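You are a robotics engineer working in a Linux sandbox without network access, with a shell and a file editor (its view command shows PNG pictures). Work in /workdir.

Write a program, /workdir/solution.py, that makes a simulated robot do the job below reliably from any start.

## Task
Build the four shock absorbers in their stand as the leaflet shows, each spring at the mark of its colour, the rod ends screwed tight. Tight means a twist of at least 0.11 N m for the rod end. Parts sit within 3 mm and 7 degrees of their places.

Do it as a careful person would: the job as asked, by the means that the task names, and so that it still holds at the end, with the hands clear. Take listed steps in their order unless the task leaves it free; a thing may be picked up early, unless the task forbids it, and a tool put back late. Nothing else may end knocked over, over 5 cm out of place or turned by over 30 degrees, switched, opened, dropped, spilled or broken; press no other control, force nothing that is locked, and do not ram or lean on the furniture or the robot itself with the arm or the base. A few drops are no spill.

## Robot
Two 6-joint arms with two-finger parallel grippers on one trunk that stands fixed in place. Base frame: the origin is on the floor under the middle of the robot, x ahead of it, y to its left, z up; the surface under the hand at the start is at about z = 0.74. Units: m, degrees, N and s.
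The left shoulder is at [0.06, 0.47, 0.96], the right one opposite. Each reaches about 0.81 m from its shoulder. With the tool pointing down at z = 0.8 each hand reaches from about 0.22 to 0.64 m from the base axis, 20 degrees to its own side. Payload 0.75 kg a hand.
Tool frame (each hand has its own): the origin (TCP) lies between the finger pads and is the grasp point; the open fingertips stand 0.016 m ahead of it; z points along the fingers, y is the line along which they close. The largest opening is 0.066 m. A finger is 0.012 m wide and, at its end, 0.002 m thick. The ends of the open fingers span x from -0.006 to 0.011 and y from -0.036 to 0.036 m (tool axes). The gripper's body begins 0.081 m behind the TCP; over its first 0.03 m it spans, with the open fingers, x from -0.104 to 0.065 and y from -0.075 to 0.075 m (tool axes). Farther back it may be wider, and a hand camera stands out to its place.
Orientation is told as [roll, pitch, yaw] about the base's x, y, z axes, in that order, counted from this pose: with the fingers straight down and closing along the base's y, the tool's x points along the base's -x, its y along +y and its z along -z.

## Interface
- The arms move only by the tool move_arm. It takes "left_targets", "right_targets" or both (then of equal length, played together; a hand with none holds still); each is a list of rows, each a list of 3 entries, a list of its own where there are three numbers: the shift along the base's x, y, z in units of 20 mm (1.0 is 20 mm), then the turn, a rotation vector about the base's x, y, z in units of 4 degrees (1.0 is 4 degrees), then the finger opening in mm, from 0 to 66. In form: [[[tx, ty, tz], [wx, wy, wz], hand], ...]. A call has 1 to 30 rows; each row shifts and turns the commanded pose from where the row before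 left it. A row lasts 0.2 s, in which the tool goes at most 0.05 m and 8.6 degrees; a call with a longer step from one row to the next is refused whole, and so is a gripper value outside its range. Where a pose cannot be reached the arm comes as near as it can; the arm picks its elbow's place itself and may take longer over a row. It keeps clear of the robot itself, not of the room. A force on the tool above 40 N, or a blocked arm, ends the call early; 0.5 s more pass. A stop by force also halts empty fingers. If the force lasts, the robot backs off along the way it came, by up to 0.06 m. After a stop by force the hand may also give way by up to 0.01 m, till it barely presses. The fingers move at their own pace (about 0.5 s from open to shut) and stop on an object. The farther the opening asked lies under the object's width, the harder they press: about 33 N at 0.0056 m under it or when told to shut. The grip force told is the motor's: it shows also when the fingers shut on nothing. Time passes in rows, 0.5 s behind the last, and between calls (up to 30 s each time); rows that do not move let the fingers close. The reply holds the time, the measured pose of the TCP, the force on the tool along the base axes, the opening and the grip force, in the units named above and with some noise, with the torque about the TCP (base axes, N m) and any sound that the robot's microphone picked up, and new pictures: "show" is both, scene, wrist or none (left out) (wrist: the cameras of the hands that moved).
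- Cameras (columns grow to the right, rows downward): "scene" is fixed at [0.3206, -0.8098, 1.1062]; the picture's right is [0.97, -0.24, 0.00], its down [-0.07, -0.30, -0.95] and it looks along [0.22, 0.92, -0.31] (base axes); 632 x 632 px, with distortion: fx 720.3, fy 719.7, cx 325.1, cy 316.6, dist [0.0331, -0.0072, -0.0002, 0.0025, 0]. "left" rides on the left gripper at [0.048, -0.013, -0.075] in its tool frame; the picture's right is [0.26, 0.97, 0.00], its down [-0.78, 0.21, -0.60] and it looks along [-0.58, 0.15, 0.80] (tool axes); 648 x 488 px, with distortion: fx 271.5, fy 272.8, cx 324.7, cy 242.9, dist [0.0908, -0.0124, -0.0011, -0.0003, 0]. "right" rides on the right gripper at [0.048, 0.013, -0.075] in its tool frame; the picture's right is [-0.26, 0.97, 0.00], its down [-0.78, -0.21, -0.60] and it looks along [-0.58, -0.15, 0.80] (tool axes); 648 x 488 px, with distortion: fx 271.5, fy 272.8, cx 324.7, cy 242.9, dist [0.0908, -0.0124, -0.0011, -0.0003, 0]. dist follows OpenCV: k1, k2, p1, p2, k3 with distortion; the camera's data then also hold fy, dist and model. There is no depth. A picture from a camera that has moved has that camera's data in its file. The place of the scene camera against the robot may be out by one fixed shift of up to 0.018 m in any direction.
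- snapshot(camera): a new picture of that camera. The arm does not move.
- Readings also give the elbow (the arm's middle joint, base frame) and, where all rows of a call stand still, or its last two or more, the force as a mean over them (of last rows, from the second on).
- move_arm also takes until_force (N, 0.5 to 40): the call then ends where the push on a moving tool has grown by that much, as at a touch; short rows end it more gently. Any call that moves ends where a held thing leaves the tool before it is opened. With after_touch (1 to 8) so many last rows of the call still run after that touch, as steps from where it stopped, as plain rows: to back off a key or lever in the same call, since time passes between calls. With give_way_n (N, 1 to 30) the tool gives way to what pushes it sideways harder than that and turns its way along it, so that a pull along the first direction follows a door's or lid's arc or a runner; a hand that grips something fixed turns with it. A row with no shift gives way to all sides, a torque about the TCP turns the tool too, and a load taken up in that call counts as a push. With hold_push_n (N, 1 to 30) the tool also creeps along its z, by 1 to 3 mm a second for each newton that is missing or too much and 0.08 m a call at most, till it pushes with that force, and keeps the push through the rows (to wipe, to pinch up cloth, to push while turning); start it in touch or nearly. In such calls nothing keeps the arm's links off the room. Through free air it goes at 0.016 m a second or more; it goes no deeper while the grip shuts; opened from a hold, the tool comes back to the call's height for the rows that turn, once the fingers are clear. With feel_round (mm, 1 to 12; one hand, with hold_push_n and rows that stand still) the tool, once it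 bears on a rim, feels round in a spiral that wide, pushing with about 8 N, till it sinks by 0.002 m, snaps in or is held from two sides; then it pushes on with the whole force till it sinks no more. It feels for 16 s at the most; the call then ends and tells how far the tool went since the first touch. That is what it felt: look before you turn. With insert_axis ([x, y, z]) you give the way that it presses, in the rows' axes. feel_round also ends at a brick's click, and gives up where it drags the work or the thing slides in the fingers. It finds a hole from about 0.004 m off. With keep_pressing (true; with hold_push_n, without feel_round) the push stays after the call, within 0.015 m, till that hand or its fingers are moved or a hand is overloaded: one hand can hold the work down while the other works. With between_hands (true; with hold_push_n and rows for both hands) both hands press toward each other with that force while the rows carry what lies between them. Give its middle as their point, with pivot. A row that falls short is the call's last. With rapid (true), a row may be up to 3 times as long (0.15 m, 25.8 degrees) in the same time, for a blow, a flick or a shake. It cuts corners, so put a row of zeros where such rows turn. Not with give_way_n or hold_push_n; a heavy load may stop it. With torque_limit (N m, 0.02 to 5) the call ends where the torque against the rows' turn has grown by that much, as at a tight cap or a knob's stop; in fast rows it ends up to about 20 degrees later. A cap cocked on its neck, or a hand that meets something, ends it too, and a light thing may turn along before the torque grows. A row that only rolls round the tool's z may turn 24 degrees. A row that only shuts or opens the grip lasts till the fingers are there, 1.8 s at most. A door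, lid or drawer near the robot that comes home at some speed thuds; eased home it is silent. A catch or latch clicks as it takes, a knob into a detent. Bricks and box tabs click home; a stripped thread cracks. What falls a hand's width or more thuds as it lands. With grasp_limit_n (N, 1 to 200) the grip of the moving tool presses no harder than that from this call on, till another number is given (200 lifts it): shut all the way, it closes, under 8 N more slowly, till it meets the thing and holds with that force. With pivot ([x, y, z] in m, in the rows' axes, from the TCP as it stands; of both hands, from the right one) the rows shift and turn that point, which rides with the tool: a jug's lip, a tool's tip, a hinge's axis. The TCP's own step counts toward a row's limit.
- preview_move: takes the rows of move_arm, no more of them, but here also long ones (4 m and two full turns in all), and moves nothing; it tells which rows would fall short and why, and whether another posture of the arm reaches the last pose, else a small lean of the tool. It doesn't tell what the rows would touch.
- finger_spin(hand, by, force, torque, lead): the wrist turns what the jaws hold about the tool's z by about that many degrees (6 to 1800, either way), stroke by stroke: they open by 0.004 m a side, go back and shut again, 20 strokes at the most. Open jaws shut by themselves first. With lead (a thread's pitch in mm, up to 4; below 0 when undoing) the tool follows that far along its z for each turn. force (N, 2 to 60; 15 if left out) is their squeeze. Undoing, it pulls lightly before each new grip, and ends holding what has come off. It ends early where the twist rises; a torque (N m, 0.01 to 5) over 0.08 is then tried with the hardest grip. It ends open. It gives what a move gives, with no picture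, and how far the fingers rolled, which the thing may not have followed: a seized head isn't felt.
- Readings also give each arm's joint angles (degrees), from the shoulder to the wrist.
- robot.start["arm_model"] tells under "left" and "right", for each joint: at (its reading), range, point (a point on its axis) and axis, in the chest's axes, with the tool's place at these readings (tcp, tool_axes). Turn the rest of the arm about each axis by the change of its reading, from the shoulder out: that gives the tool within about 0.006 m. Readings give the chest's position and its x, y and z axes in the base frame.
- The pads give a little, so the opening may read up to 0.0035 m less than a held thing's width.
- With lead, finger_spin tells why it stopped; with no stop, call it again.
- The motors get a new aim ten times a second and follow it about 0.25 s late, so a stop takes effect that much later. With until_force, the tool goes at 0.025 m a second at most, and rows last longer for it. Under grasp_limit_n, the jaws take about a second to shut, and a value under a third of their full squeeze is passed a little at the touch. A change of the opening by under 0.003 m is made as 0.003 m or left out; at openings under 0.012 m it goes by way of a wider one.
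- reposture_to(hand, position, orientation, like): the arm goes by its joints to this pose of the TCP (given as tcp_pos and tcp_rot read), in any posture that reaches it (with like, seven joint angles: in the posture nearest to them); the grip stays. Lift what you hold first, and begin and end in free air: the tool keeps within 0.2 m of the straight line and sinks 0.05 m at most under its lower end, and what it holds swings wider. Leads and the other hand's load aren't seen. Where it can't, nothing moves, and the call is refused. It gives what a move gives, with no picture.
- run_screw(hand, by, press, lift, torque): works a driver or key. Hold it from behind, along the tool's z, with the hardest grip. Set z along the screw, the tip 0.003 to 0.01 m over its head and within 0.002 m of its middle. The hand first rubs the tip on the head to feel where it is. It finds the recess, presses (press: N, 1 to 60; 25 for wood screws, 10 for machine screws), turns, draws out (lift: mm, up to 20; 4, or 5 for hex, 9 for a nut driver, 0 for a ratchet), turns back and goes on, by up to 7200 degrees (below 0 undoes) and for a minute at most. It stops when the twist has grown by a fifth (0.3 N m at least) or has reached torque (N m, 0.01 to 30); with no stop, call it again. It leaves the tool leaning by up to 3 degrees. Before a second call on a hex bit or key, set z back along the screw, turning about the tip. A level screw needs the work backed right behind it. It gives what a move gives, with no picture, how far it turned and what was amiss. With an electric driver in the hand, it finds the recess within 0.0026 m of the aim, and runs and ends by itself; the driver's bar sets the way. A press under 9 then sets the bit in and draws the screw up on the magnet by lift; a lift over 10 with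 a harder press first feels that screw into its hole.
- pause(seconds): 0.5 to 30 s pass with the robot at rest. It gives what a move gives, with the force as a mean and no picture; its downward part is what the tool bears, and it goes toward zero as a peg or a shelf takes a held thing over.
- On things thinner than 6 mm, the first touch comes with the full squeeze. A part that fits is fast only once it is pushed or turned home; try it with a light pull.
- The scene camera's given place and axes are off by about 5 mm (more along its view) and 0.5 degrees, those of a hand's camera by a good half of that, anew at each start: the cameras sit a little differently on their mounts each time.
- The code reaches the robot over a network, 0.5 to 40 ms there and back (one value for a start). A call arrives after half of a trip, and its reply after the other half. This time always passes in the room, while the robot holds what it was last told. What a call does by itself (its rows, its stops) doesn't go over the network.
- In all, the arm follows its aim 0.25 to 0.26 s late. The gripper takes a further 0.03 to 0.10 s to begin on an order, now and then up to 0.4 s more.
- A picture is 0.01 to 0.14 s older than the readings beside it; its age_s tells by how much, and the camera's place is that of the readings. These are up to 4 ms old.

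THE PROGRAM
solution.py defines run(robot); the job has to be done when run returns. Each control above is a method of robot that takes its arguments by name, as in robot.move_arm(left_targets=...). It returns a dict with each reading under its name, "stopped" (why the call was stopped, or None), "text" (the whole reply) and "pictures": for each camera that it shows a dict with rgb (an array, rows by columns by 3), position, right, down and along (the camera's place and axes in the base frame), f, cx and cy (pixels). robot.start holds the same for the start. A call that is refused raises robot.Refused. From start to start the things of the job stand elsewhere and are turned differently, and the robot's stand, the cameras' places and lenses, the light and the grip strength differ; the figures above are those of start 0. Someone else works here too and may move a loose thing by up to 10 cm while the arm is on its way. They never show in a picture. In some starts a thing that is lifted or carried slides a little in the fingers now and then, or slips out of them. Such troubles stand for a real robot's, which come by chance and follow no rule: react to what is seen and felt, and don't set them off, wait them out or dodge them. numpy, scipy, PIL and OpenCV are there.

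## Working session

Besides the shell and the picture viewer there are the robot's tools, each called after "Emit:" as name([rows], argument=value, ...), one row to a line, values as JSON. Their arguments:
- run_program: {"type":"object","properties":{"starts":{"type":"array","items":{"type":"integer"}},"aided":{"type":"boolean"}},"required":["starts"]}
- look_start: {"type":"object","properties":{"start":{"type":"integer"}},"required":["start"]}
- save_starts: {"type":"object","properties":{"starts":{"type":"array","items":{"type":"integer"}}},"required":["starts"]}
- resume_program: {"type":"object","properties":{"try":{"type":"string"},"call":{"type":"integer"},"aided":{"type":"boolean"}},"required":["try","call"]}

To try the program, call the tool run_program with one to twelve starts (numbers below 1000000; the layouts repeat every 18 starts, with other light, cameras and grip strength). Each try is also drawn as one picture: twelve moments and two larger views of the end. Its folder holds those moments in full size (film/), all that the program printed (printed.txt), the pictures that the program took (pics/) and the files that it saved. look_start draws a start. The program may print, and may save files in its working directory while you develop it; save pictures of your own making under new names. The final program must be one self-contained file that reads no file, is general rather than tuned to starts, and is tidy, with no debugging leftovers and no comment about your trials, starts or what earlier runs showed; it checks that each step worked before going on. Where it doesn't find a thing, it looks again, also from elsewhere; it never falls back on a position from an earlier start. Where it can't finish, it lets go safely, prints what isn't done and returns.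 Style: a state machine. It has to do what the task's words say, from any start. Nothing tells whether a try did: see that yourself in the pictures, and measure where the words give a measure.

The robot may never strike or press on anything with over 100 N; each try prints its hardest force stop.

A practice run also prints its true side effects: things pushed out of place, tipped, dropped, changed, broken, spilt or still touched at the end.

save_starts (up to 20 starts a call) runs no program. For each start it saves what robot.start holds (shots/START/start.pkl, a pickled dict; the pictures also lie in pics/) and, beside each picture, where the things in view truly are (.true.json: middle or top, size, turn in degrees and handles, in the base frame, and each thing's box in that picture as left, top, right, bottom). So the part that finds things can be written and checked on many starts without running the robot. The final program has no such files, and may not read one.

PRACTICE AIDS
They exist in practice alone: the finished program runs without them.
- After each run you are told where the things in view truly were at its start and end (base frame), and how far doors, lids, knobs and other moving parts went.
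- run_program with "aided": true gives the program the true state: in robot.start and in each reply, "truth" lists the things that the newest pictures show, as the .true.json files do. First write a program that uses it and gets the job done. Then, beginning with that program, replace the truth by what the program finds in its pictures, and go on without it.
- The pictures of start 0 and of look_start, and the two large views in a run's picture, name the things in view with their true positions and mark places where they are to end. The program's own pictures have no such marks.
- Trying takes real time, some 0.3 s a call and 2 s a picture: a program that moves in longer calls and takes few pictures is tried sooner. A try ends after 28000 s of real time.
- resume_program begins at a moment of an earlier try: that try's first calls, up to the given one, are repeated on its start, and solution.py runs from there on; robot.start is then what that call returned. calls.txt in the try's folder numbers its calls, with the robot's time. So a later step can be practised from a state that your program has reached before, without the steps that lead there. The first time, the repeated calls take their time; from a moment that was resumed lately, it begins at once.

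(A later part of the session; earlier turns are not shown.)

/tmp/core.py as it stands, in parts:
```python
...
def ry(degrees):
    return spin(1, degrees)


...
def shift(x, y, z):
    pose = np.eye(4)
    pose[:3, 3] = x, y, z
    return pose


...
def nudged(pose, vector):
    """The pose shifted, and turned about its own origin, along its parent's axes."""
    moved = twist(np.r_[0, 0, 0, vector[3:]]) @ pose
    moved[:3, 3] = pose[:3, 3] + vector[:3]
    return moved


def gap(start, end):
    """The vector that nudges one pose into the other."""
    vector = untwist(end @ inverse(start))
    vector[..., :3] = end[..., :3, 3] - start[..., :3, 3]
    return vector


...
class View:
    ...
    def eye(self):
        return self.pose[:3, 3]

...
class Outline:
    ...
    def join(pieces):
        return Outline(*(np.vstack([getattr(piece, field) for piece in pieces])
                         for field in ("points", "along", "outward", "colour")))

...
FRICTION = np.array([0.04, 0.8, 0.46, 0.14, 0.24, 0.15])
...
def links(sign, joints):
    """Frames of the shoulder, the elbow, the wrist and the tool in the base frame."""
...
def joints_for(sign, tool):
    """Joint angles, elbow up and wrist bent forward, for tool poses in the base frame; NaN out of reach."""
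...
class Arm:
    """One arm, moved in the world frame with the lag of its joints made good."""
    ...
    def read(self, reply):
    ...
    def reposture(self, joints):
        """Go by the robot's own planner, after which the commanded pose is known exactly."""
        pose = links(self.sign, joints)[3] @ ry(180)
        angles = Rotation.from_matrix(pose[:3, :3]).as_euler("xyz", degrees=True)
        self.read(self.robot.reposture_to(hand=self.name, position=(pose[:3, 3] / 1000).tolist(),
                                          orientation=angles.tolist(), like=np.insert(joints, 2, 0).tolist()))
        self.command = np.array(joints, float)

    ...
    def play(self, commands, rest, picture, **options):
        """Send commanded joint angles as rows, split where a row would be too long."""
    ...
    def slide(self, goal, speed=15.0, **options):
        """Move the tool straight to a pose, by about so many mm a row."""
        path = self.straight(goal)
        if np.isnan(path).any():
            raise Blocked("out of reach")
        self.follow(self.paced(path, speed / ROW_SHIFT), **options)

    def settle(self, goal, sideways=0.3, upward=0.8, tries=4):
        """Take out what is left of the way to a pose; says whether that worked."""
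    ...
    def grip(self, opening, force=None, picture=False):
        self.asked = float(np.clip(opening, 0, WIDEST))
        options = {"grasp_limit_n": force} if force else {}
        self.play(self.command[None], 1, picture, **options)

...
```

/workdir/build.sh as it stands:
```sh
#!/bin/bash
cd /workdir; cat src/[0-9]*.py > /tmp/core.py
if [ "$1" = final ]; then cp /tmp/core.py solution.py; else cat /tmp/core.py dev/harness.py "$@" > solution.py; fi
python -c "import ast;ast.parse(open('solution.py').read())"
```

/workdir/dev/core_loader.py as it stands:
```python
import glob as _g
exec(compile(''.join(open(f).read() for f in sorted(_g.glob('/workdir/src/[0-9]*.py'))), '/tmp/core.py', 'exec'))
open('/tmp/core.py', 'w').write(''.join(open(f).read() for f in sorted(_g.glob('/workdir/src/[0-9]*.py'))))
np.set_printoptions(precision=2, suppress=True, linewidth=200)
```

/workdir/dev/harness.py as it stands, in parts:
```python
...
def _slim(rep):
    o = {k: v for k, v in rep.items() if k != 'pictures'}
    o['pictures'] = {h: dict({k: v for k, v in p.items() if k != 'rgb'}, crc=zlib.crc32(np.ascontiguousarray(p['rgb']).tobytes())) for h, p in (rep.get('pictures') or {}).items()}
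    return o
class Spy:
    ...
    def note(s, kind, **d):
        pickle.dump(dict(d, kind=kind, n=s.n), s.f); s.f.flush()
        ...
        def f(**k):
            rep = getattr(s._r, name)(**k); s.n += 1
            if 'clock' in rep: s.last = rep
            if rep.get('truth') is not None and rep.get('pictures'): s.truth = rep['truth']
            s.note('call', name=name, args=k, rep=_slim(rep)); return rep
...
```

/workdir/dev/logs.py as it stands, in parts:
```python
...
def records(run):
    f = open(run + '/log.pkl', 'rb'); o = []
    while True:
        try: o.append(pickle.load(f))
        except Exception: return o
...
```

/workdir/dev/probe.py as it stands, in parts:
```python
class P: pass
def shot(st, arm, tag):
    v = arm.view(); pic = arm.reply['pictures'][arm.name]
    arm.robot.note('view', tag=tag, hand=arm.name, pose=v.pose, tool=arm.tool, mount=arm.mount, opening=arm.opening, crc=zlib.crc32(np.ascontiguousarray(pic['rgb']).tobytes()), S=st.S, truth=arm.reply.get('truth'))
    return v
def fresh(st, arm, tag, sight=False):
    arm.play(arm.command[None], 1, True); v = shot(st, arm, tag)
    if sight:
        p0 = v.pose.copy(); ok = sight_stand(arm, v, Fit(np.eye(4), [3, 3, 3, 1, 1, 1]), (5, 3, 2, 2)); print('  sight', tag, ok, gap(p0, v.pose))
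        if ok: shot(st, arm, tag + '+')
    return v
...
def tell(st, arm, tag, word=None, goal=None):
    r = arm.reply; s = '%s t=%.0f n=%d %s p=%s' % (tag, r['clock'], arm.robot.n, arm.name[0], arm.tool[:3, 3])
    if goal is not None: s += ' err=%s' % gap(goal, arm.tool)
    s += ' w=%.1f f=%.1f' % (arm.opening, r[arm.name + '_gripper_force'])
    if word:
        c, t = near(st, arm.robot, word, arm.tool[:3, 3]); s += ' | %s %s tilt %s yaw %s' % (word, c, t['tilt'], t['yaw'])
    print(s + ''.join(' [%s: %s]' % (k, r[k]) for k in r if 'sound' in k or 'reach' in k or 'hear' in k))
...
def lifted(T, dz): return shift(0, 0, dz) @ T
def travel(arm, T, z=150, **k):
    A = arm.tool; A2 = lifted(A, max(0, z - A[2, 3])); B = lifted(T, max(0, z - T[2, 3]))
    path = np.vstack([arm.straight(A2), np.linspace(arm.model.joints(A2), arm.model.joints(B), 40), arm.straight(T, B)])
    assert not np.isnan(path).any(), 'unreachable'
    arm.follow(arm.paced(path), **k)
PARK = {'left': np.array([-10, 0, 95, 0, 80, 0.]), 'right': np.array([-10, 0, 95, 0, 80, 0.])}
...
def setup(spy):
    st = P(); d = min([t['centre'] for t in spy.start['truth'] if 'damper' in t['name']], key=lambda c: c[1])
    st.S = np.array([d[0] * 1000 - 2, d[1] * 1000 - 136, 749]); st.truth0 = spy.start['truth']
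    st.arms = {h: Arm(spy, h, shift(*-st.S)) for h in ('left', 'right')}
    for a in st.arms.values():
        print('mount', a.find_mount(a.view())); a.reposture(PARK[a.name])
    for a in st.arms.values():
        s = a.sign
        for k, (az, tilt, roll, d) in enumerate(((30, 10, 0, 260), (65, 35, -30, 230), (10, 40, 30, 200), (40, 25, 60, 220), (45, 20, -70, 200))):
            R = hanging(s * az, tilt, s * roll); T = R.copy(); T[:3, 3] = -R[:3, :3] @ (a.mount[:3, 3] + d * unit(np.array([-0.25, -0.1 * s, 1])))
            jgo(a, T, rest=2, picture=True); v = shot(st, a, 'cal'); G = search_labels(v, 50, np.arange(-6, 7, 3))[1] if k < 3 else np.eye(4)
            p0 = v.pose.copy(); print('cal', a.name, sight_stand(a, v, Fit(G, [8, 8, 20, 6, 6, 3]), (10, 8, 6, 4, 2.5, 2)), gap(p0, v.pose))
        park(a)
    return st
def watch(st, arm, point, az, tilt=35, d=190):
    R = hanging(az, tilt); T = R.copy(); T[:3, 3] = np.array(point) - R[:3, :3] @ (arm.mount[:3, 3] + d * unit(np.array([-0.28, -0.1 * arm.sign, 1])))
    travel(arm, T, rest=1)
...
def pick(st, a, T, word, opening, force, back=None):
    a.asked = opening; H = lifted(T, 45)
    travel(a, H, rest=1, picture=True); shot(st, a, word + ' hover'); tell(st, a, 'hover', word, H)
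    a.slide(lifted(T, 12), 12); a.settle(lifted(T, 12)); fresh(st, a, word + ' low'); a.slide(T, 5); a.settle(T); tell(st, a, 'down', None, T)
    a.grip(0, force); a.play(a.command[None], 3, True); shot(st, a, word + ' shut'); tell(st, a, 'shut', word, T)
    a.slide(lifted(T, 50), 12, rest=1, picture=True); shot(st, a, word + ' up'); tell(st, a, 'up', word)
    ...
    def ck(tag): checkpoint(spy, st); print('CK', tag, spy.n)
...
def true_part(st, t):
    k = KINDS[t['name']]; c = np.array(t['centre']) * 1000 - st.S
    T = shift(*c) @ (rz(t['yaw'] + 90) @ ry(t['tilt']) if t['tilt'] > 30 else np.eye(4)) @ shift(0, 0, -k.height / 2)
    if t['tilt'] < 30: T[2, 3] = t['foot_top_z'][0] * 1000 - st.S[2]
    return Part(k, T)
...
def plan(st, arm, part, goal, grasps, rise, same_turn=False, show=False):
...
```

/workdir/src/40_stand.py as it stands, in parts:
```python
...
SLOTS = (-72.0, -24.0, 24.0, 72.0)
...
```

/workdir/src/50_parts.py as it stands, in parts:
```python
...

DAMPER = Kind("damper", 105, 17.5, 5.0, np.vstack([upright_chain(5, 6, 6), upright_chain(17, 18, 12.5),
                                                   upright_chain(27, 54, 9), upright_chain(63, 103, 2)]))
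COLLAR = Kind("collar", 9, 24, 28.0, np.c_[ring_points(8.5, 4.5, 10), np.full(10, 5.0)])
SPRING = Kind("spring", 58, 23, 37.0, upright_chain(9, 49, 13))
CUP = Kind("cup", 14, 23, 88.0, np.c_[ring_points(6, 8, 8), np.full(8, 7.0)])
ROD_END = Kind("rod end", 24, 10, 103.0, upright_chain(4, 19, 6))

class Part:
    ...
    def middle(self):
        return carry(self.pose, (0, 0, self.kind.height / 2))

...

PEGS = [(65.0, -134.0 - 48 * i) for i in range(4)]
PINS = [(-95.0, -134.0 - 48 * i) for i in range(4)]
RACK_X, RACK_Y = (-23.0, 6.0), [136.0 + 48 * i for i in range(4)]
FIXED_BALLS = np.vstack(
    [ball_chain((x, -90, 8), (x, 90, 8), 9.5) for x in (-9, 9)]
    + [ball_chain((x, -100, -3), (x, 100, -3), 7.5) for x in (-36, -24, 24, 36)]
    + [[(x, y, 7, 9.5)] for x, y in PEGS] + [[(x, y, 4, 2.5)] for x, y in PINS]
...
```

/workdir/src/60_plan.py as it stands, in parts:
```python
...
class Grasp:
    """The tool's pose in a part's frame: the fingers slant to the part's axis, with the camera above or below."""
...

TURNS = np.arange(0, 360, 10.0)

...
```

View /tmp/a.png

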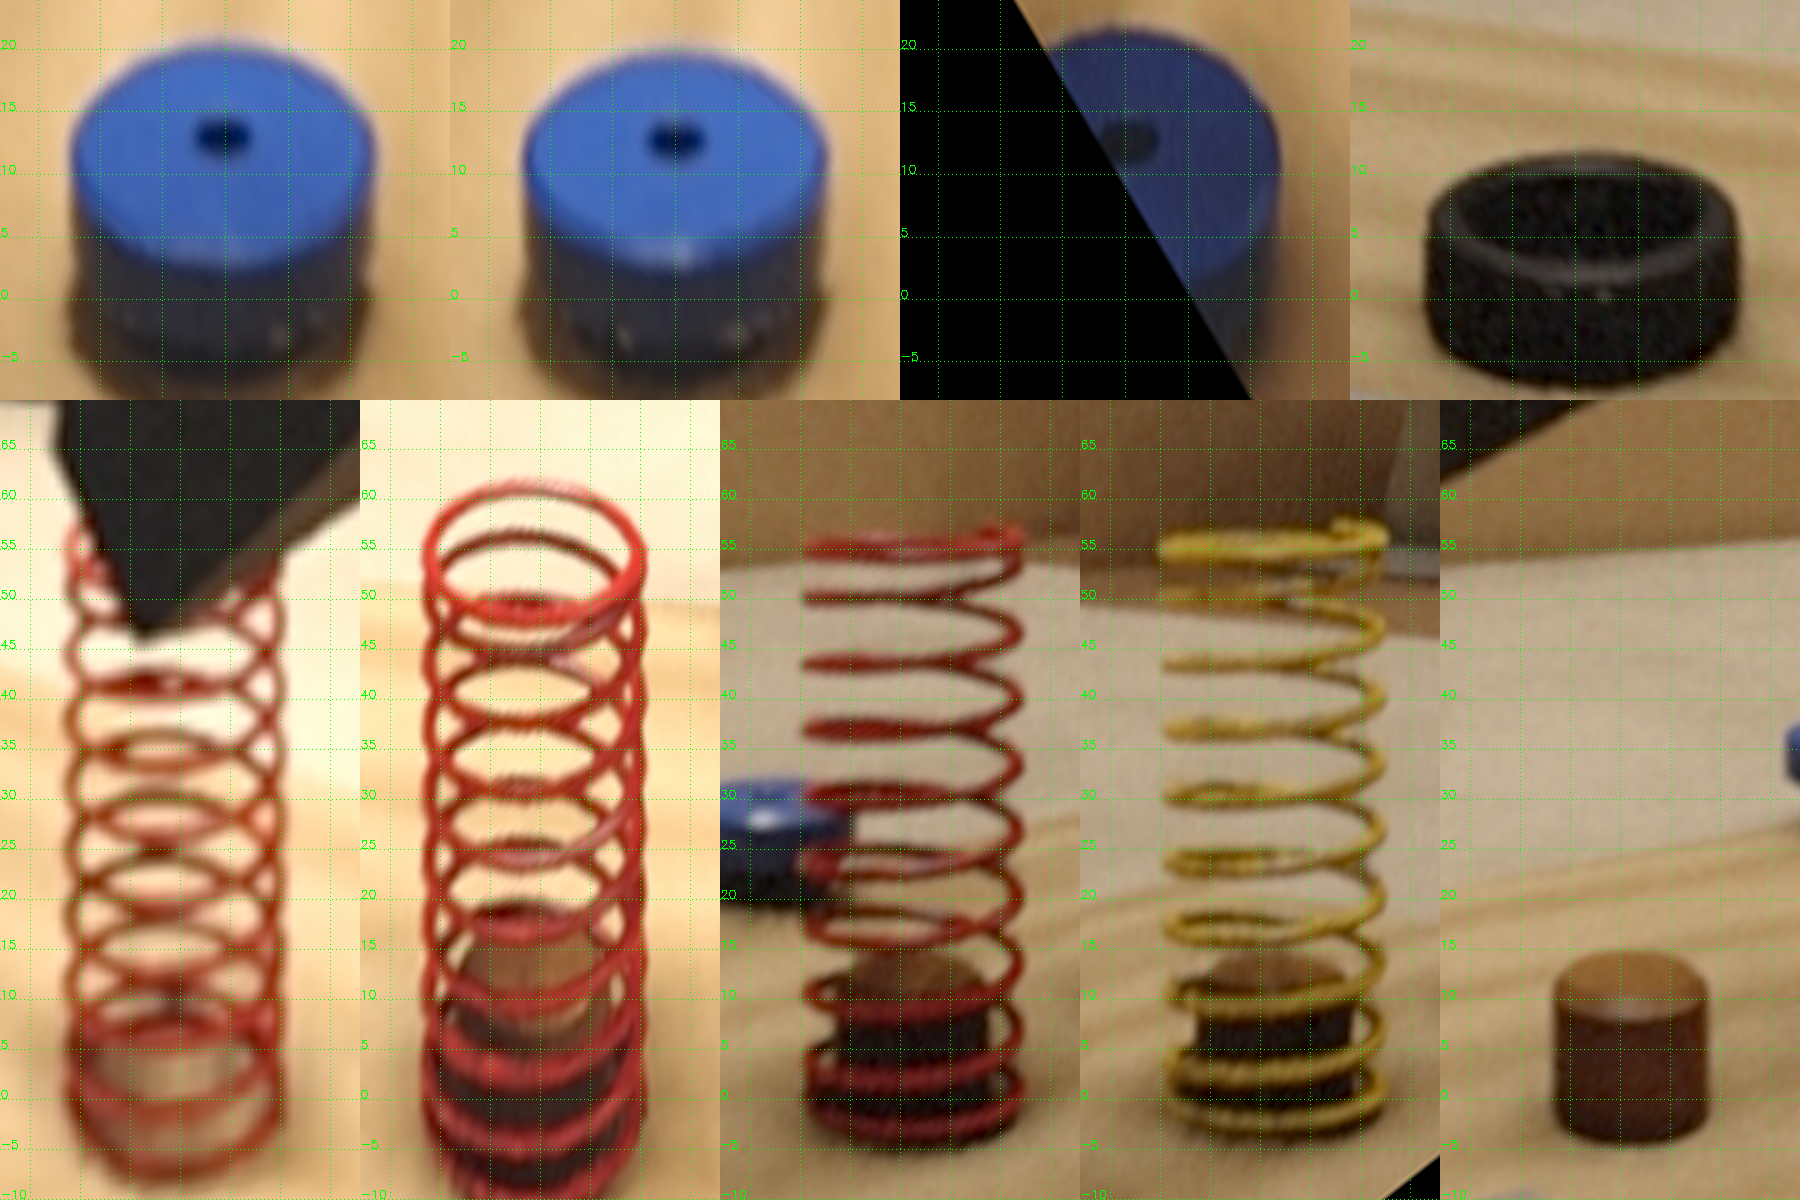

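```bash
cd /workdir; python - <<'E'
s=open('src/50_parts.py').read()
s=s.replace('17.5, 5.0,','17.5, 8.2,').replace('9, 24, 28.0','9, 24, 33.0').replace('58, 23, 37.0','58, 23, 42.0').replace('14, 23, 88.0','14, 23, 93.0').replace('24, 10, 103.0','24, 10, 107.0')
s=s.replace('(x, -90, 8), (x, 90, 8), 9.5','(x, -90, 12), (x, 90, 12), 9.5').replace('(x, -100, -3), (x, 100, -3), 7.5','(x, -98, 1), (x, 98, 1), 7.5')
s=s.replace('(65.0, -134.0 - 48 * i)','(65.6, -135.0 - 48 * i)').replace('(-95.0, -134.0 - 48 * i)','(-94.4, -135.0 - 48 * i)').replace('(-23.0, 6.0), [136.0 +','(-21.0, 7.5), [135.0 +')
open('src/50_parts.py','w').write(s)
s=open('src/60_plan.py').read().replace('np.arange(0, 360, 10.0)','np.arange(0, 360, 7.5)'); open('src/60_plan.py','w').write(s)
s=open('dev/probe.py').read()
s=s.replace("st.S = np.array([d[0] * 1000 - 2, d[1] * 1000 - 136, 749]); st.truth0 = spy.start['truth']","st.S = np.array([d[0] * 1000 - 2.6, d[1] * 1000 - 135, 749]); st.parts = [true_part(st, t) for t in spy.start['truth']]")
s=s.replace("a.grip(0, force); a.play(a.command[None], 3, True)","a.grip(0, force); tell(st, a, 'grip'); a.play(a.command[None], 2, True)")
open('dev/probe.py','w').write(s)
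E
cat > dev/p2.py <<'E'
RESUME = None
def stage(st, spy, L, R, ck):
    p = min([p for p in st.parts if p.kind is DAMPER], key=lambda p: p.middle[1])
    y = SLOTS[1]; goal = shift(0, y, DAMPER.seat)
    c, g, A, C = plan(st, L, p, goal, [Grasp(43, b, 0, 11) for b in (62, 66, 70)], 40, True); print(c, g.slant)
    pick(st, L, A, 'damper', 30, 20); ck('picked')
    watch(st, R, (0, y, 50), 65, 40, 170)
    T = lifted(C, 40); travel(L, T, 130, rest=1); fresh(st, L, 'above', True); tell(st, L, 'above', 'damper', T); fresh(st, R, 'side', True)
    T = lifted(C, 17); L.slide(T, 8); L.settle(T); fresh(st, L, 'near', True); L.settle(T); tell(st, L, 'near', 'damper', T); fresh(st, R, 'side', True)
    st.C = C; st.p = p; ck('near')
    for dx in (-2, -1.5, -1, -.5, 0, .5, 1, 1.5, 2):
        T = shift(dx, 0, 17) @ C; L.slide(T, 5); ok = L.settle(T, 0.2); n = spy.n; e0 = gap(T, L.tool)
        T = shift(dx, 0, 8) @ C; L.slide(T, 2, rest=1, picture=True, learn=False); shot(st, L, 'try'); tell(st, L, 'dx %s %s' % (dx, e0[:3]), 'damper', T)
E
./build.sh dev/probe.py dev/p2.py
```

```text
(no output)
```

Emit:
run_program(starts=[2], aided=true)

```text
start 2: the program ran to its end; ended at 205 s after 98 calls; force stops 0; side effects: sh damper1 is still touched; picture: runs/008_start2/film.png
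truly, at the start (base frame, m): shock damper middle [0.439, 0.146, 0.766], turned -90.0 degrees; preload collar middle [0.308, 0.012, 0.753], turned 11.0 degrees; coil spring middle [0.515, -0.042, 0.778], turned -107.0 degrees; spring cup middle [0.327, -0.094, 0.756], turned 4.0 degrees; shock damper middle [0.439, 0.194, 0.766], turned -90.0 degrees; preload collar middle [0.327, 0.116, 0.753], turned 14.0 degrees; coil spring middle [0.523, -0.102, 0.778], turned 124.0 degrees; spring cup middle [0.33, -0.135, 0.756], turned 120.0 degrees; shock damper middle [0.439, 0.242, 0.766], turned -90.0 degrees; preload collar middle [0.358, 0.246, 0.753], turned -42.0 degrees; coil spring middle [0.462, -0.21, 0.778], turned -129.0 degrees; spring cup middle [0.384, -0.225, 0.756], turned 57.0 degrees; shock damper middle [0.439, 0.29, 0.766], turned -90.0 degrees; preload collar middle [0.291, 0.271, 0.753], turned 79.0 degrees; coil spring middle [0.455, -0.314, 0.769], turned 5.0 degrees; spring cup middle [0.562, -0.314, 0.747], turned -42.0 degrees
truly, at the end (base frame, m): shock damper middle [0.475, 0.013, 0.827], turned -86.0 degrees; preload collar middle [0.308, 0.012, 0.753], turned 11.0 degrees; coil spring middle [0.515, -0.042, 0.778], turned -107.0 degrees; spring cup middle [0.327, -0.094, 0.756], turned 4.0 degrees; shock damper middle [0.439, 0.194, 0.766], turned -90.0 degrees; preload collar middle [0.327, 0.116, 0.753], turned 14.0 degrees; coil spring middle [0.523, -0.102, 0.778], turned 124.0 degrees; preload collar middle [0.358, 0.246, 0.753], turned -42.0 degrees; coil spring middle [0.462, -0.21, 0.778], turned -129.0 degrees; spring cup middle [0.384, -0.225, 0.756], turned 57.0 degrees; shock damper middle [0.439, 0.29, 0.766], turned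 -90.0 degrees; preload collar middle [0.291, 0.271, 0.753], turned 79.0 degrees; coil spring middle [0.455, -0.314, 0.769], turned 5.0 degrees; spring cup middle [0.562, -0.314, 0.747], turned -42.0 degrees; rod end middle [0.321, -0.026, 0.754], turned -102.0 degrees; shock stand middle [0.437, 0.011, 0.76], turned -90.0 degrees
=56 n=15 l p=[  0.02 133.68  71.28] err=[-0.97 -1.32  0.45  0.03  0.43 -0.44] w=30.0 f=0.1 | damper [  2.6 135.   17. ] tilt 90 yaw -90.0
down t=67 n=26 l p=[  0.05 135.24  25.66] err=[-0.94  0.24 -0.17  0.11  0.09 -0.05] w=30.0 f=0.2
grip t=69 n=27 l p=[ -0.03 134.74  25.76] w=16.7 f=18.8
shut t=70 n=28 l p=[  0.17 134.74  25.76] err=[-0.83 -0.26 -0.07  0.01  0.09 -0.02] w=16.7 f=18.8 | damper [  3.6 135.   17. ] tilt 90 yaw -90.0
up t=72 n=29 l p=[  1.8  134.39  74.81] w=16.7 f=18.4 | damper [  4.6 135.   66. ] tilt 90 yaw -91.0
CK picked 29
  sight above False [ 0.  0.  0. -0. -0. -0.]
above t=80 n=32 l p=[ 26.42   0.97 109.86] err=[35.25 24.97 10.76 -2.55 -0.89  5.04] w=16.7 f=18.7 | damper [ 35.6   3.  113. ] tilt 3 yaw -85.0
  sight side True [-0.44  0.84 -1.95  0.12 -0.47 -0.08]
  sight near False [ 0.  0.  0.  0. -0. -0.]
near t=92 n=43 l p=[20.92 -1.08 78.94] err=[29.75 22.92  2.85 -2.79 -0.09  4.55] w=16.7 f=18.9 | damper [30.6  0.  83. ] tilt 3 yaw -86.0
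  sight side True [ 0.07 -0.15 -0.96  0.09 -0.16  0.12]
CK near 44
dx -2 [32.29 25.26  0.85] t=105 n=50 l p=[24.93  1.64 70.71] err=[35.76 25.64  3.61 -1.89 -0.52  4.8 ] w=16.7 f=18.8 | damper [33.6  3.  74. ] tilt 2 yaw -85.0
dx -1.5 [34.06 27.89 -1.61] t=118 n=56 l p=[27.01  1.23 73.21] err=[37.34 25.23  6.11 -2.17 -0.63  4.94] w=16.7 f=19.0 | damper [36.6  3.  76. ] tilt 2 yaw -85.0
dx -1 [34.57 28.1  -0.51] t=130 n=62 l p=[27.56  1.61 73.67] err=[37.4  25.61  6.58 -2.08 -0.3   4.92] w=16.7 f=18.3 | damper [36.6  4.  77. ] tilt 2 yaw -85.0
dx -0.5 [34.84 27.89  0.33] t=143 n=68 l p=[28.2   1.34 74.97] err=[37.53 25.34  7.87 -1.97 -0.8   4.9 ] w=16.7 f=19.0 | damper [37.6  3.  79. ] tilt 2 yaw -85.0
dx 0 [34.54 27.48  0.51] t=156 n=74 l p=[27.71  0.74 73.44] err=[36.54 24.74  6.34 -2.19 -0.43  4.44] w=16.7 f=18.7 | damper [36.6  3.  77. ] tilt 2 yaw -86.0
dx 0.5 [34.38 27.69 -0.35] t=168 n=80 l p=[28.58  1.37 74.63] err=[36.91 25.37  7.53 -1.95 -0.91  4.6 ] w=16.7 f=18.8 | damper [37.6  3.  78. ] tilt 2 yaw -85.0
dx 1 [34.   27.87 -0.01] t=180 n=86 l p=[29.39  0.55 74.49] err=[37.23 24.55  7.39 -2.13 -0.71  4.53] w=16.7 f=19.1 | damper [38.6  2.  78. ] tilt 2 yaw -85.0
dx 1.5 [33.72 27.57 -0.31] t=193 n=92 l p=[29.2   1.12 74.64] err=[36.53 25.12  7.55 -1.7  -0.45  4.64] w=16.7 f=18.4 | damper [37.6  3.  78. ] tilt 2 yaw -85.0
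dx 2 [34.47 27.37  0.62] t=205 n=98 l p=[29.44  0.14 74.79] err=[36.27 24.14  7.7  -1.49 -0.64  4.1 ] w=16.7 f=19.2 | damper [38.6  2.  78. ] tilt 2 yaw -86.0
CK end 98
```

```bash
cd /workdir; cat > dev/lag.py <<'E'
exec(open('/workdir/dev/logs.py').read())
run,h,n0,n1='/workdir/runs/'+sys.argv[1],sys.argv[2],int(sys.argv[3]),int(sys.argv[4]); sg=1 if h=='right' else -1
class Rb: pass
cmd=None; t=0
for r in records(run):
    if r['kind']=='call':
        p=r['rep']; a=r['args']; Q=[]
        if r['name']=='reposture_to' and a['hand']==h: cmd=links(sg,np.delete(a['like'],2))[3]
        if cmd is None: continue
        for row in a.get(h+'_targets',[]): cmd=nudged(cmd,np.r_[np.array(row[0])*20,np.array(row[1])*4]); Q.append(joints_for(sg,cmd))
        if a.get(h+'_targets') and n0<=r['n']<=n1:
            rb=Rb(); rb.start=p; A=Arm(rb,h,np.eye(4)); qc=joints_for(sg,cmd); print(r['n'],len(Q),'%.1fs'%(p['clock']-t),qc,qc-A.joints,[(k,p[k]) for k in p if not k.startswith(('left_','right_','chest')) and 'allow' not in k and k not in('stopped','clock','text','pictures','truth')])
            if len(sys.argv)>5 and r['n']==int(sys.argv[5]): print(np.array(Q)); print(p['text'])
        t=p.get('clock',t)
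E
python dev/lag.py 008_start2 left 15 33 31; python - <<'E'
exec(open('/workdir/dev/logs.py').read())
for r in records('/workdir/runs/008_start2'):
    if r['kind']=='call':
        L=[t for t in r['rep'].get('truth') or [] if 'stand' in t['name']]
        if L: print(L); break
E
```

```text
15 15 3.7s [37.79 48.36 61.87  8.96 83.78 33.32] [-0.06 -0.75  0.78  0.04 -0.68 -0.05] []
16 5 1.6s [37.54 51.16 62.94  8.68 79.74 32.7 ] [ 0.02 -0.5   0.03 -0.19 -0.14 -0.08] []
17 2 0.9s [37.74 51.3  61.69  8.68 80.08 32.7 ] [ 0.24 -0.55 -0.8  -0.16  0.08  0.09] []
18 2 1.0s [37.92 49.74 62.71  8.95 79.76 33.  ] [ 0.16 -2.09  0.11  0.13 -0.18  0.13] []
19 2 0.9s [37.76 49.74 61.74  9.   79.76 32.68] [ 0.01 -2.01 -0.58  0.19 -0.17 -0.23] []
20 2 1.0s [37.72 51.28 62.77  9.06 79.76 32.58] [-0.06 -0.53  0.32  0.01 -0.19 -0.19] []
21 1 0.7s [37.72 51.28 62.77  9.06 79.76 32.58] [-0.07 -0.51  0.22  0.   -0.12 -0.18] []
22 5 1.6s [37.68 52.51 62.93  8.72 78.48 32.34] [-0.05 -0.57 -0.14  0.03 -0.1  -0.15] []
23 2 1.0s [37.68 50.95 61.96  9.03 78.78 32.64] [-0.06 -2.13 -0.89  0.07  0.16  0.07] []
24 2 0.9s [37.66 50.93 61.78  8.9  78.81 32.34] [-0.09 -2.11 -0.72 -0.04  0.14 -0.23] []
25 2 1.0s [37.62 50.93 62.67  8.9  78.81 32.3 ] [-0.11 -2.02 -0.24 -0.09  0.25 -0.29] []
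26 2 0.9s [37.6  52.48 61.81  8.88 78.8  32.24] [-0.16 -0.5  -1.02 -0.    0.14 -0.3 ] []
27 1 1.2s [37.6  52.48 61.81  8.88 78.8  32.24] [-0.18 -0.5  -1.01 -0.09  0.18 -0.31] []
28 2 0.9s [37.6  52.48 61.81  8.88 78.8  32.24] [-0.17 -0.53 -0.94 -0.09  0.14 -0.3 ] []
29 7 2.0s [37.56 46.27 60.55  8.78 84.46 33.75] [-0.11 -2.37 -0.65 -0.09  0.09  0.28] []
31 19 4.4s [ 71.6   51.86  73.27 -87.89  60.83 121.76] [ 4.2   0.18 -0.38 -0.33 -0.42 -1.48] []
[[ 37.56  44.81  59.5    8.77  86.87  34.22]
 [ 38.09  42.47  56.98   7.9   91.52  36.04]
 [ 40.29  44.45  58.66   1.68  89.3   41.44]
 [ 42.55  44.72  59.8   -4.68  87.26  46.98]
 [ 44.85  44.99  60.96 -11.18  85.17  52.62]
 [ 47.2   45.27  62.14 -17.8   83.05  58.38]
 [ 49.58  45.55  63.35 -24.52  80.89  64.23]
 [ 52.    45.83  64.56 -31.33  78.71  70.16]
 [ 54.44  46.12  65.79 -38.2   76.51  76.15]
 [ 56.9   46.41  67.03 -45.11  74.3   82.18]
 [ 59.36  46.7   68.27 -52.03  72.08  88.23]
 [ 61.83  46.99  69.51 -58.95  69.88  94.27]
 [ 64.29  47.28  70.75 -65.85  67.68 100.31]
 [ 66.74  47.56  71.98 -72.7   65.49 106.32]
 [ 69.18  47.85  73.21 -79.52  63.32 112.3 ]
 [ 71.6   48.13  74.43 -86.3   61.16 118.25]
 [ 71.6   50.83  73.49 -87.48  60.91 120.86]
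 [ 71.6   51.86  73.27 -87.89  60.83 121.76]
 [ 71.6   51.86  73.27 -87.89  60.83 121.76]]
clock: 79.7
left_tcp_pos: [0.4486, -0.0085, 0.8643]
left_tcp_rot: [-6.8, -71.9, 6.8]
left_ft_force: [2.6, 14.4, 9.0]
left_moment: [-0.34, 0.61, 0.06]
left_grip_width: 0.0167
left_gripper_force: 18.8
left_joint angles: [67.4, 51.6, 0.0, 73.7, -87.5, 61.3, 123.2]
left_elbow: [0.1648, 0.219, 1.099]
right_tcp_pos: [0.4071, -0.0651, 0.8528]
right_tcp_rot: [-0.6, -39.4, 64.3]
right_ft_force: [-6.6, -4.9, -2.5]
right_moment: [0.2, -0.51, 0.0]
right_grip_width: 0.066
right_gripper_force: 0.0
right_joint angles: [45.2, 25.9, 0.0, 105.0, 46.0, 15.9, -59.9]
right_elbow: [0.1899, -0.3389, 1.2038]
left joints allow a turn about the tool's z of: [290.0, -50.0]
chest position: [-0.0, 0.0, 0.9601]
chest axes: [[1.0, 0.0, 0.0], [0.0, 1.0, 0.0], [0.0, 0.0, 1.0]]
32 1 0.7s [ 71.6   51.86  73.27 -87.89  60.83 121.76] [ 4.16  0.02 -0.2  -0.4  -0.53 -1.51] []
```

View /workdir/runs/008_start2/film/11_205s.png

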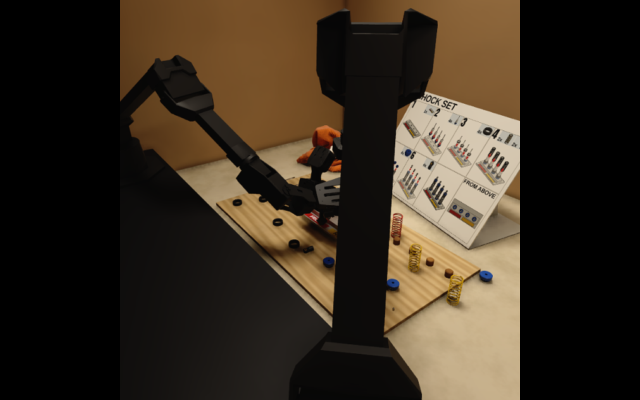

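```bash
cd /workdir; cat > dev/p3.py <<'E'
RESUME = None
def setup(spy):
    st = P(); st.arms = {h: Arm(spy, h, np.eye(4)) for h in ('left', 'right')}
    for a in st.arms.values(): a.reposture(PARK[a.name])
    return st
def stage(st, spy, L, R, ck):
    for a, q in ((L, np.array([45., 40, 73, -80, 55, 110])), (R, np.array([45., 30, 85, 25, 35, 150]))):
        a.reposture(q)
        for j in range(6):
            b = FRICTION[j]; e = np.eye(6)[j]
            def step(d, rest=1, tag=''):
                a.play(np.array([a.command, a.command + d * e]), rest, False); spy.note('id', hand=a.name, j=j, d=d, cmd=a.command.copy(), rep=_slim(a.reply))
            step(2 * b + 1); step(0, 0); step(0, 0); step(.1); step(.1); step(.2); step(0, 0)
            step(-2 * b + .2)
            for k in range(6): step(-.1)
            step(-.5); step(0, 0); step(0, 0); step(2 * b); step(.1); step(.1); step(-b - .7)
        a.reposture(PARK[a.name])
E
./build.sh dev/probe.py dev/p3.py
```

```text
(no output)
```

Emit:
run_program(starts=[2])

```text
start 2: the program ran to its end; ended at 241 s after 258 calls; force stops 0; side effects: none; picture: runs/009_start2/film.png
truly, at the start (base frame, m): shock damper middle [0.439, 0.146, 0.766], turned -90.0 degrees; preload collar middle [0.308, 0.012, 0.753], turned 11.0 degrees; coil spring middle [0.515, -0.042, 0.778], turned -107.0 degrees; spring cup middle [0.327, -0.094, 0.756], turned 4.0 degrees; shock damper middle [0.439, 0.194, 0.766], turned -90.0 degrees; preload collar middle [0.327, 0.116, 0.753], turned 14.0 degrees; coil spring middle [0.523, -0.102, 0.778], turned 124.0 degrees; spring cup middle [0.33, -0.135, 0.756], turned 120.0 degrees; shock damper middle [0.439, 0.242, 0.766], turned -90.0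 degrees; preload collar middle [0.358, 0.246, 0.753], turned -42.0 degrees; coil spring middle [0.462, -0.21, 0.778], turned -129.0 degrees; spring cup middle [0.384, -0.225, 0.756], turned 57.0 degrees; shock damper middle [0.439, 0.29, 0.766], turned -90.0 degrees; preload collar middle [0.291, 0.271, 0.753], turned 79.0 degrees; coil spring middle [0.455, -0.314, 0.769], turned 5.0 degrees; spring cup middle [0.562, -0.314, 0.747], turned -42.0 degrees
truly, at the end (base frame, m): shock damper middle [0.439, 0.146, 0.766], turned -90.0 degrees; preload collar middle [0.308, 0.012, 0.753], turned 11.0 degrees; coil spring middle [0.515, -0.042, 0.778], turned -107.0 degrees; spring cup middle [0.327, -0.094, 0.756], turned 4.0 degrees; shock damper middle [0.439, 0.194, 0.766], turned -90.0 degrees; preload collar middle [0.327, 0.116, 0.753], turned 14.0 degrees; spring cup middle [0.33, -0.135, 0.756], turned 120.0 degrees; shock damper middle [0.439, 0.242, 0.766], turned -90.0 degrees; preload collar middle [0.358, 0.246, 0.753], turned -42.0 degrees; coil spring middle [0.462, -0.21, 0.778], turned -129.0 degrees; shock damper middle [0.439, 0.29, 0.766], turned -90.0 degrees; preload collar middle [0.291, 0.271, 0.753], turned 79.0 degrees; coil spring middle [0.455, -0.314, 0.769], turned 5.0 degrees; spring cup middle [0.562, -0.314, 0.747], turned -42.0 degrees; rod end middle [0.321, -0.026, 0.754], turned -102.0 degrees; sand ladder middle [0.447, -0.655, 0.762], turned -90.0 degrees
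CK setup 2
CK end 258
```

```bash
cd /workdir; cat > /tmp/t.py <<'E'
exec(open('/workdir/dev/logs.py').read())
from scipy.optimize import least_squares
R=[r for r in records('/workdir/runs/009_start2') if r['kind']=='id']
def fuse(p,h):
    sg=1 if h=='right' else -1; q0=np.delete(p[h+'_joint angles'],2); T=shift(*np.array(p[h+'_tcp_pos'])*1000); T[:3,:3]=Rotation.from_euler('xyz',p[h+'_tcp_rot'],degrees=True).as_matrix(); T=T@ry(180)
    o=least_squares(lambda q:np.r_[(q-q0)/.035,gap(links(sg,q)[3],T)/[.1,.1,.1,.035,.035,.035]],q0); return o.x,np.r_[o.x-q0,gap(links(sg,o.x)[3],T)]
F=[fuse(r['rep'],r['hand']) for r in R]
for h in('left','right'):
    E=np.array([f[1] for f,r in zip(F,R) if r['hand']==h]); print(h,(E.mean(0)*100).round(),(E.std(0)*100).round())
    for j in range(6):
        I=[i for i,r in enumerate(R) if r['hand']==h and r['j']==j]
        if j==0: print('d   ',' '.join('%5.2f'%R[i]['d'] for i in I))
        print(j,'lag',' '.join('%5.2f'%(R[i]['cmd'][j]-F[i][0][j]) for i in I))
        print('  mov',' '.join('%5.2f'%(F[i][0][j]-F[i-1][0][j]) for i in I))
        print('  oth',' '.join('%5.2f'%np.delete(abs(F[i][0]-F[i-1][0]),j).max() for i in I))
E
python /tmp/t.py
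```

```text
left [-1.  1. -2. -0.  0.  2.  2. -1. -3. -1. -3.  1.] [3. 3. 2. 2. 2. 1. 5. 4. 3. 1. 3. 3.]
d     1.08  0.00  0.00  0.10  0.10  0.20  0.00  0.12 -0.10 -0.10 -0.10 -0.10 -0.10 -0.10 -0.50  0.00  0.00  0.08  0.10  0.10 -0.74
0 lag  0.05  0.04  0.04  0.15  0.22  0.11  0.11  0.22  0.13  0.02 -0.06 -0.16 -0.09 -0.19 -0.15 -0.15 -0.15 -0.05  0.05  0.14 -0.20
  mov  0.97  0.01 -0.00 -0.01  0.03  0.31  0.00  0.01 -0.01  0.00 -0.02 -0.00 -0.17  0.00 -0.54  0.00 -0.00 -0.02 -0.00  0.01 -0.40
  oth 104.50  0.03  0.01  0.05  0.04  0.51  0.10  0.11  0.01  0.04  0.25  0.04  0.19  0.41  0.13  0.03  0.03  0.07  0.03  0.03  0.30
1 lag -0.35 -0.38 -0.39 -0.34 -0.31 -0.27 -0.28 -1.68 -1.73 -1.80 -1.89 -1.95 -2.00 -2.07 -2.17 -2.16 -2.12 -0.52 -0.45 -0.39 -1.84
  mov  2.25  0.04  0.01  0.05  0.07  0.16  0.01 -0.00 -0.04 -0.03 -0.01 -0.04 -0.05 -0.04 -0.39 -0.01 -0.03 -0.00  0.03  0.04 -0.05
  oth  0.20  0.04  0.00  0.01  0.03  0.30  0.00  0.37  0.01  0.20  0.10  0.59  0.02  0.20  0.41  0.03  0.05  0.58  0.12  0.55  0.18
2 lag -0.17 -0.17 -0.17 -0.23 -0.13 -0.06 -0.07 -0.80 -0.87 -0.95 -1.02 -1.09 -1.00 -1.08 -1.11 -1.07 -1.05 -0.16 -0.08 -0.03 -0.88
  mov  1.52  0.01 -0.00  0.16 -0.00  0.13  0.01  0.01 -0.03 -0.02 -0.03 -0.03 -0.19 -0.03 -0.47 -0.04 -0.02  0.03  0.02  0.05 -0.31
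  oth  0.51  0.01  0.04  0.30  0.10  0.19  0.04  0.21  0.03  0.04  0.23  0.03  0.04  0.03  0.02  0.04  0.04  0.11  0.04  0.02  0.23
3 lag  0.17  0.16  0.20  0.29  0.36  0.29  0.29  0.20  0.10  0.01 -0.10 -0.21 -0.31 -0.38 -0.32 -0.30 -0.30 -0.01 -0.14 -0.03 -0.36
  mov  0.63  0.00 -0.04  0.01  0.03  0.27 -0.00  0.00  0.01 -0.01  0.01  0.01  0.00 -0.03 -0.56 -0.02  0.00 -0.01  0.23 -0.01 -0.50
  oth  0.51  0.02  0.02  0.02  0.22  0.05  0.01  0.03  0.01  0.04  0.05  0.01  0.04  0.08  0.11  0.04  0.00  0.03  0.11  0.03  0.16
4 lag  0.07  0.06  0.06  0.19  0.29  0.20  0.22 -0.09 -0.18 -0.29 -0.19 -0.30 -0.36 -0.50 -0.32 -0.28 -0.32  0.20  0.33  0.45 -0.30
  mov  1.70  0.02 -0.01 -0.03  0.00  0.29 -0.02  0.03 -0.01  0.00 -0.20  0.01 -0.03  0.03 -0.68 -0.04  0.03 -0.04 -0.03 -0.02 -0.19
  oth  0.21  0.05  0.02  0.02  0.03  0.02  0.05  0.13  0.01  0.11  0.03  0.17  0.01  0.02  0.15  0.01  0.02  0.51  0.09  0.07  0.02
5 lag -0.01 -0.01 -0.00  0.10  0.20 -0.12 -0.13 -0.23 -0.33 -0.43 -0.13 -0.22 -0.32 -0.42 -0.34 -0.35 -0.34 -0.03  0.08  0.19 -0.20
  mov  1.08 -0.00 -0.00 -0.00  0.00  0.52  0.01  0.00  0.00 -0.00 -0.40 -0.01  0.00  0.00 -0.58  0.01 -0.01 -0.01 -0.02 -0.01 -0.46
  oth  0.26  0.07  0.01  0.01  0.05  0.09  0.05  0.00  0.00  0.01  0.01  0.01  0.00  0.01  0.01  0.05  0.08  0.04  0.08  0.08  0.01
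right [-2.  1. -0.  0.  1.  2.  3.  3.  2. -3.  2. -2.] [2. 3. 2. 2. 2. 2. 4. 5. 3. 2. 2. 2.]
d     1.08  0.00  0.00  0.10  0.10  0.20  0.00  0.12 -0.10 -0.10 -0.10 -0.10 -0.10 -0.10 -0.50  0.00  0.00  0.08  0.10  0.10 -0.74
0 lag  0.03  0.02  0.02  0.12  0.11  0.19  0.19  0.21  0.10 -0.00 -0.09 -0.11 -0.08 -0.09 -0.07 -0.06 -0.06  0.01  0.11  0.10 -0.09
  mov  0.99  0.01 -0.01  0.00  0.11  0.12  0.00  0.10  0.01  0.01 -0.01 -0.08 -0.12 -0.09 -0.52 -0.01  0.00  0.01  0.00  0.11 -0.55
  oth 104.40  0.02  0.06  0.03  0.17  0.20  0.05  0.03  0.08  0.10  0.53  0.07  0.03  0.03  0.05  0.01  0.00  0.02  0.17  0.07  0.13
1 lag -0.17 -0.18 -0.19 -0.25 -0.27 -0.32 -0.35 -1.71 -1.80 -1.93 -1.98 -2.06 -2.09 -2.12 -1.96 -1.94 -1.92 -0.45 -0.39 -0.43 -1.91
  mov  2.20  0.01  0.01  0.17  0.11  0.25  0.02 -0.04 -0.01  0.03 -0.05 -0.02 -0.07 -0.07 -0.67 -0.02 -0.02  0.13  0.04  0.14 -0.02
  oth  0.38  0.00  0.00  0.21  0.15  0.24  0.05  0.62  0.01  0.37  0.25  0.23  0.34  0.10  0.42  0.02  0.01  0.23  0.04  0.01  0.10
2 lag  0.24  0.22  0.22  0.13 -0.08 -0.15 -0.15 -0.67 -0.57 -0.63 -0.71 -0.70 -0.52 -0.32 -0.37 -0.32 -0.31 -0.06 -0.07 -0.01 -0.33
  mov  1.30  0.02  0.00  0.19  0.30  0.27  0.01 -0.21 -0.19 -0.05 -0.02 -0.10 -0.28 -0.30 -0.45 -0.06 -0.01  0.67  0.12  0.04 -0.84
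  oth  0.11  0.02  0.03  0.04  0.10  0.29  0.01  0.27  0.10  0.61  0.09  0.01  0.26  0.10  0.29  0.03  0.03  0.47  0.39  0.06  0.53
3 lag -0.02 -0.03 -0.03  0.07  0.20  0.40  0.39  0.31  0.20  0.10  0.00 -0.18  0.35  0.20 -0.22 -0.21 -0.21  0.06  0.17  0.27  0.31
  mov  1.51  0.01 -0.00 -0.00 -0.03 -0.00  0.01  0.00  0.00 -0.00 -0.00  0.08 -0.63  0.05 -0.09 -0.00 -0.00  0.00 -0.00 -0.00 -0.88
  oth  0.44  0.04  0.01  0.01  0.07  0.01  0.04  0.01  0.05  0.01  0.01  0.04  0.30  0.07  0.33  0.03  0.01  0.04  0.28  0.06  0.13
4 lag -0.21 -0.21 -0.24 -0.12 -0.02  0.17  0.17 -0.11 -0.21  0.02 -0.08 -0.18 -0.26 -0.36  0.17  0.18  0.18  0.27  0.36 -0.03  0.02
  mov  1.58  0.01  0.03 -0.02  0.00  0.01 -0.00  0.00  0.01 -0.33 -0.00  0.00 -0.02  0.00 -1.03 -0.01  0.00  0.40  0.00  0.50 -1.00
  oth  0.08  0.01  0.05  0.02  0.03  0.10  0.03  0.00  0.01  0.03  0.10  0.01  0.02  0.01  0.26  0.05  0.00  0.10  0.01  0.13  0.17
5 lag  0.17  0.17  0.17  0.27  0.37  0.57  0.57  0.47  0.37  0.30  0.20  0.20  0.10 -0.00 -0.03 -0.03 -0.03  0.45  0.37  0.47  0.13
  mov  1.19  0.00  0.00 -0.00 -0.00  0.00  0.00  0.00  0.00 -0.03 -0.00 -0.10  0.00  0.00 -0.48  0.00  0.00 -0.18  0.19  0.00 -0.51
  oth  0.10  0.01  0.02  0.05  0.01  0.00  0.01  0.00  0.00  0.06  0.02  0.11  0.01  0.00  0.02  0.00  0.00  0.11  0.01  0.00  0.10
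```

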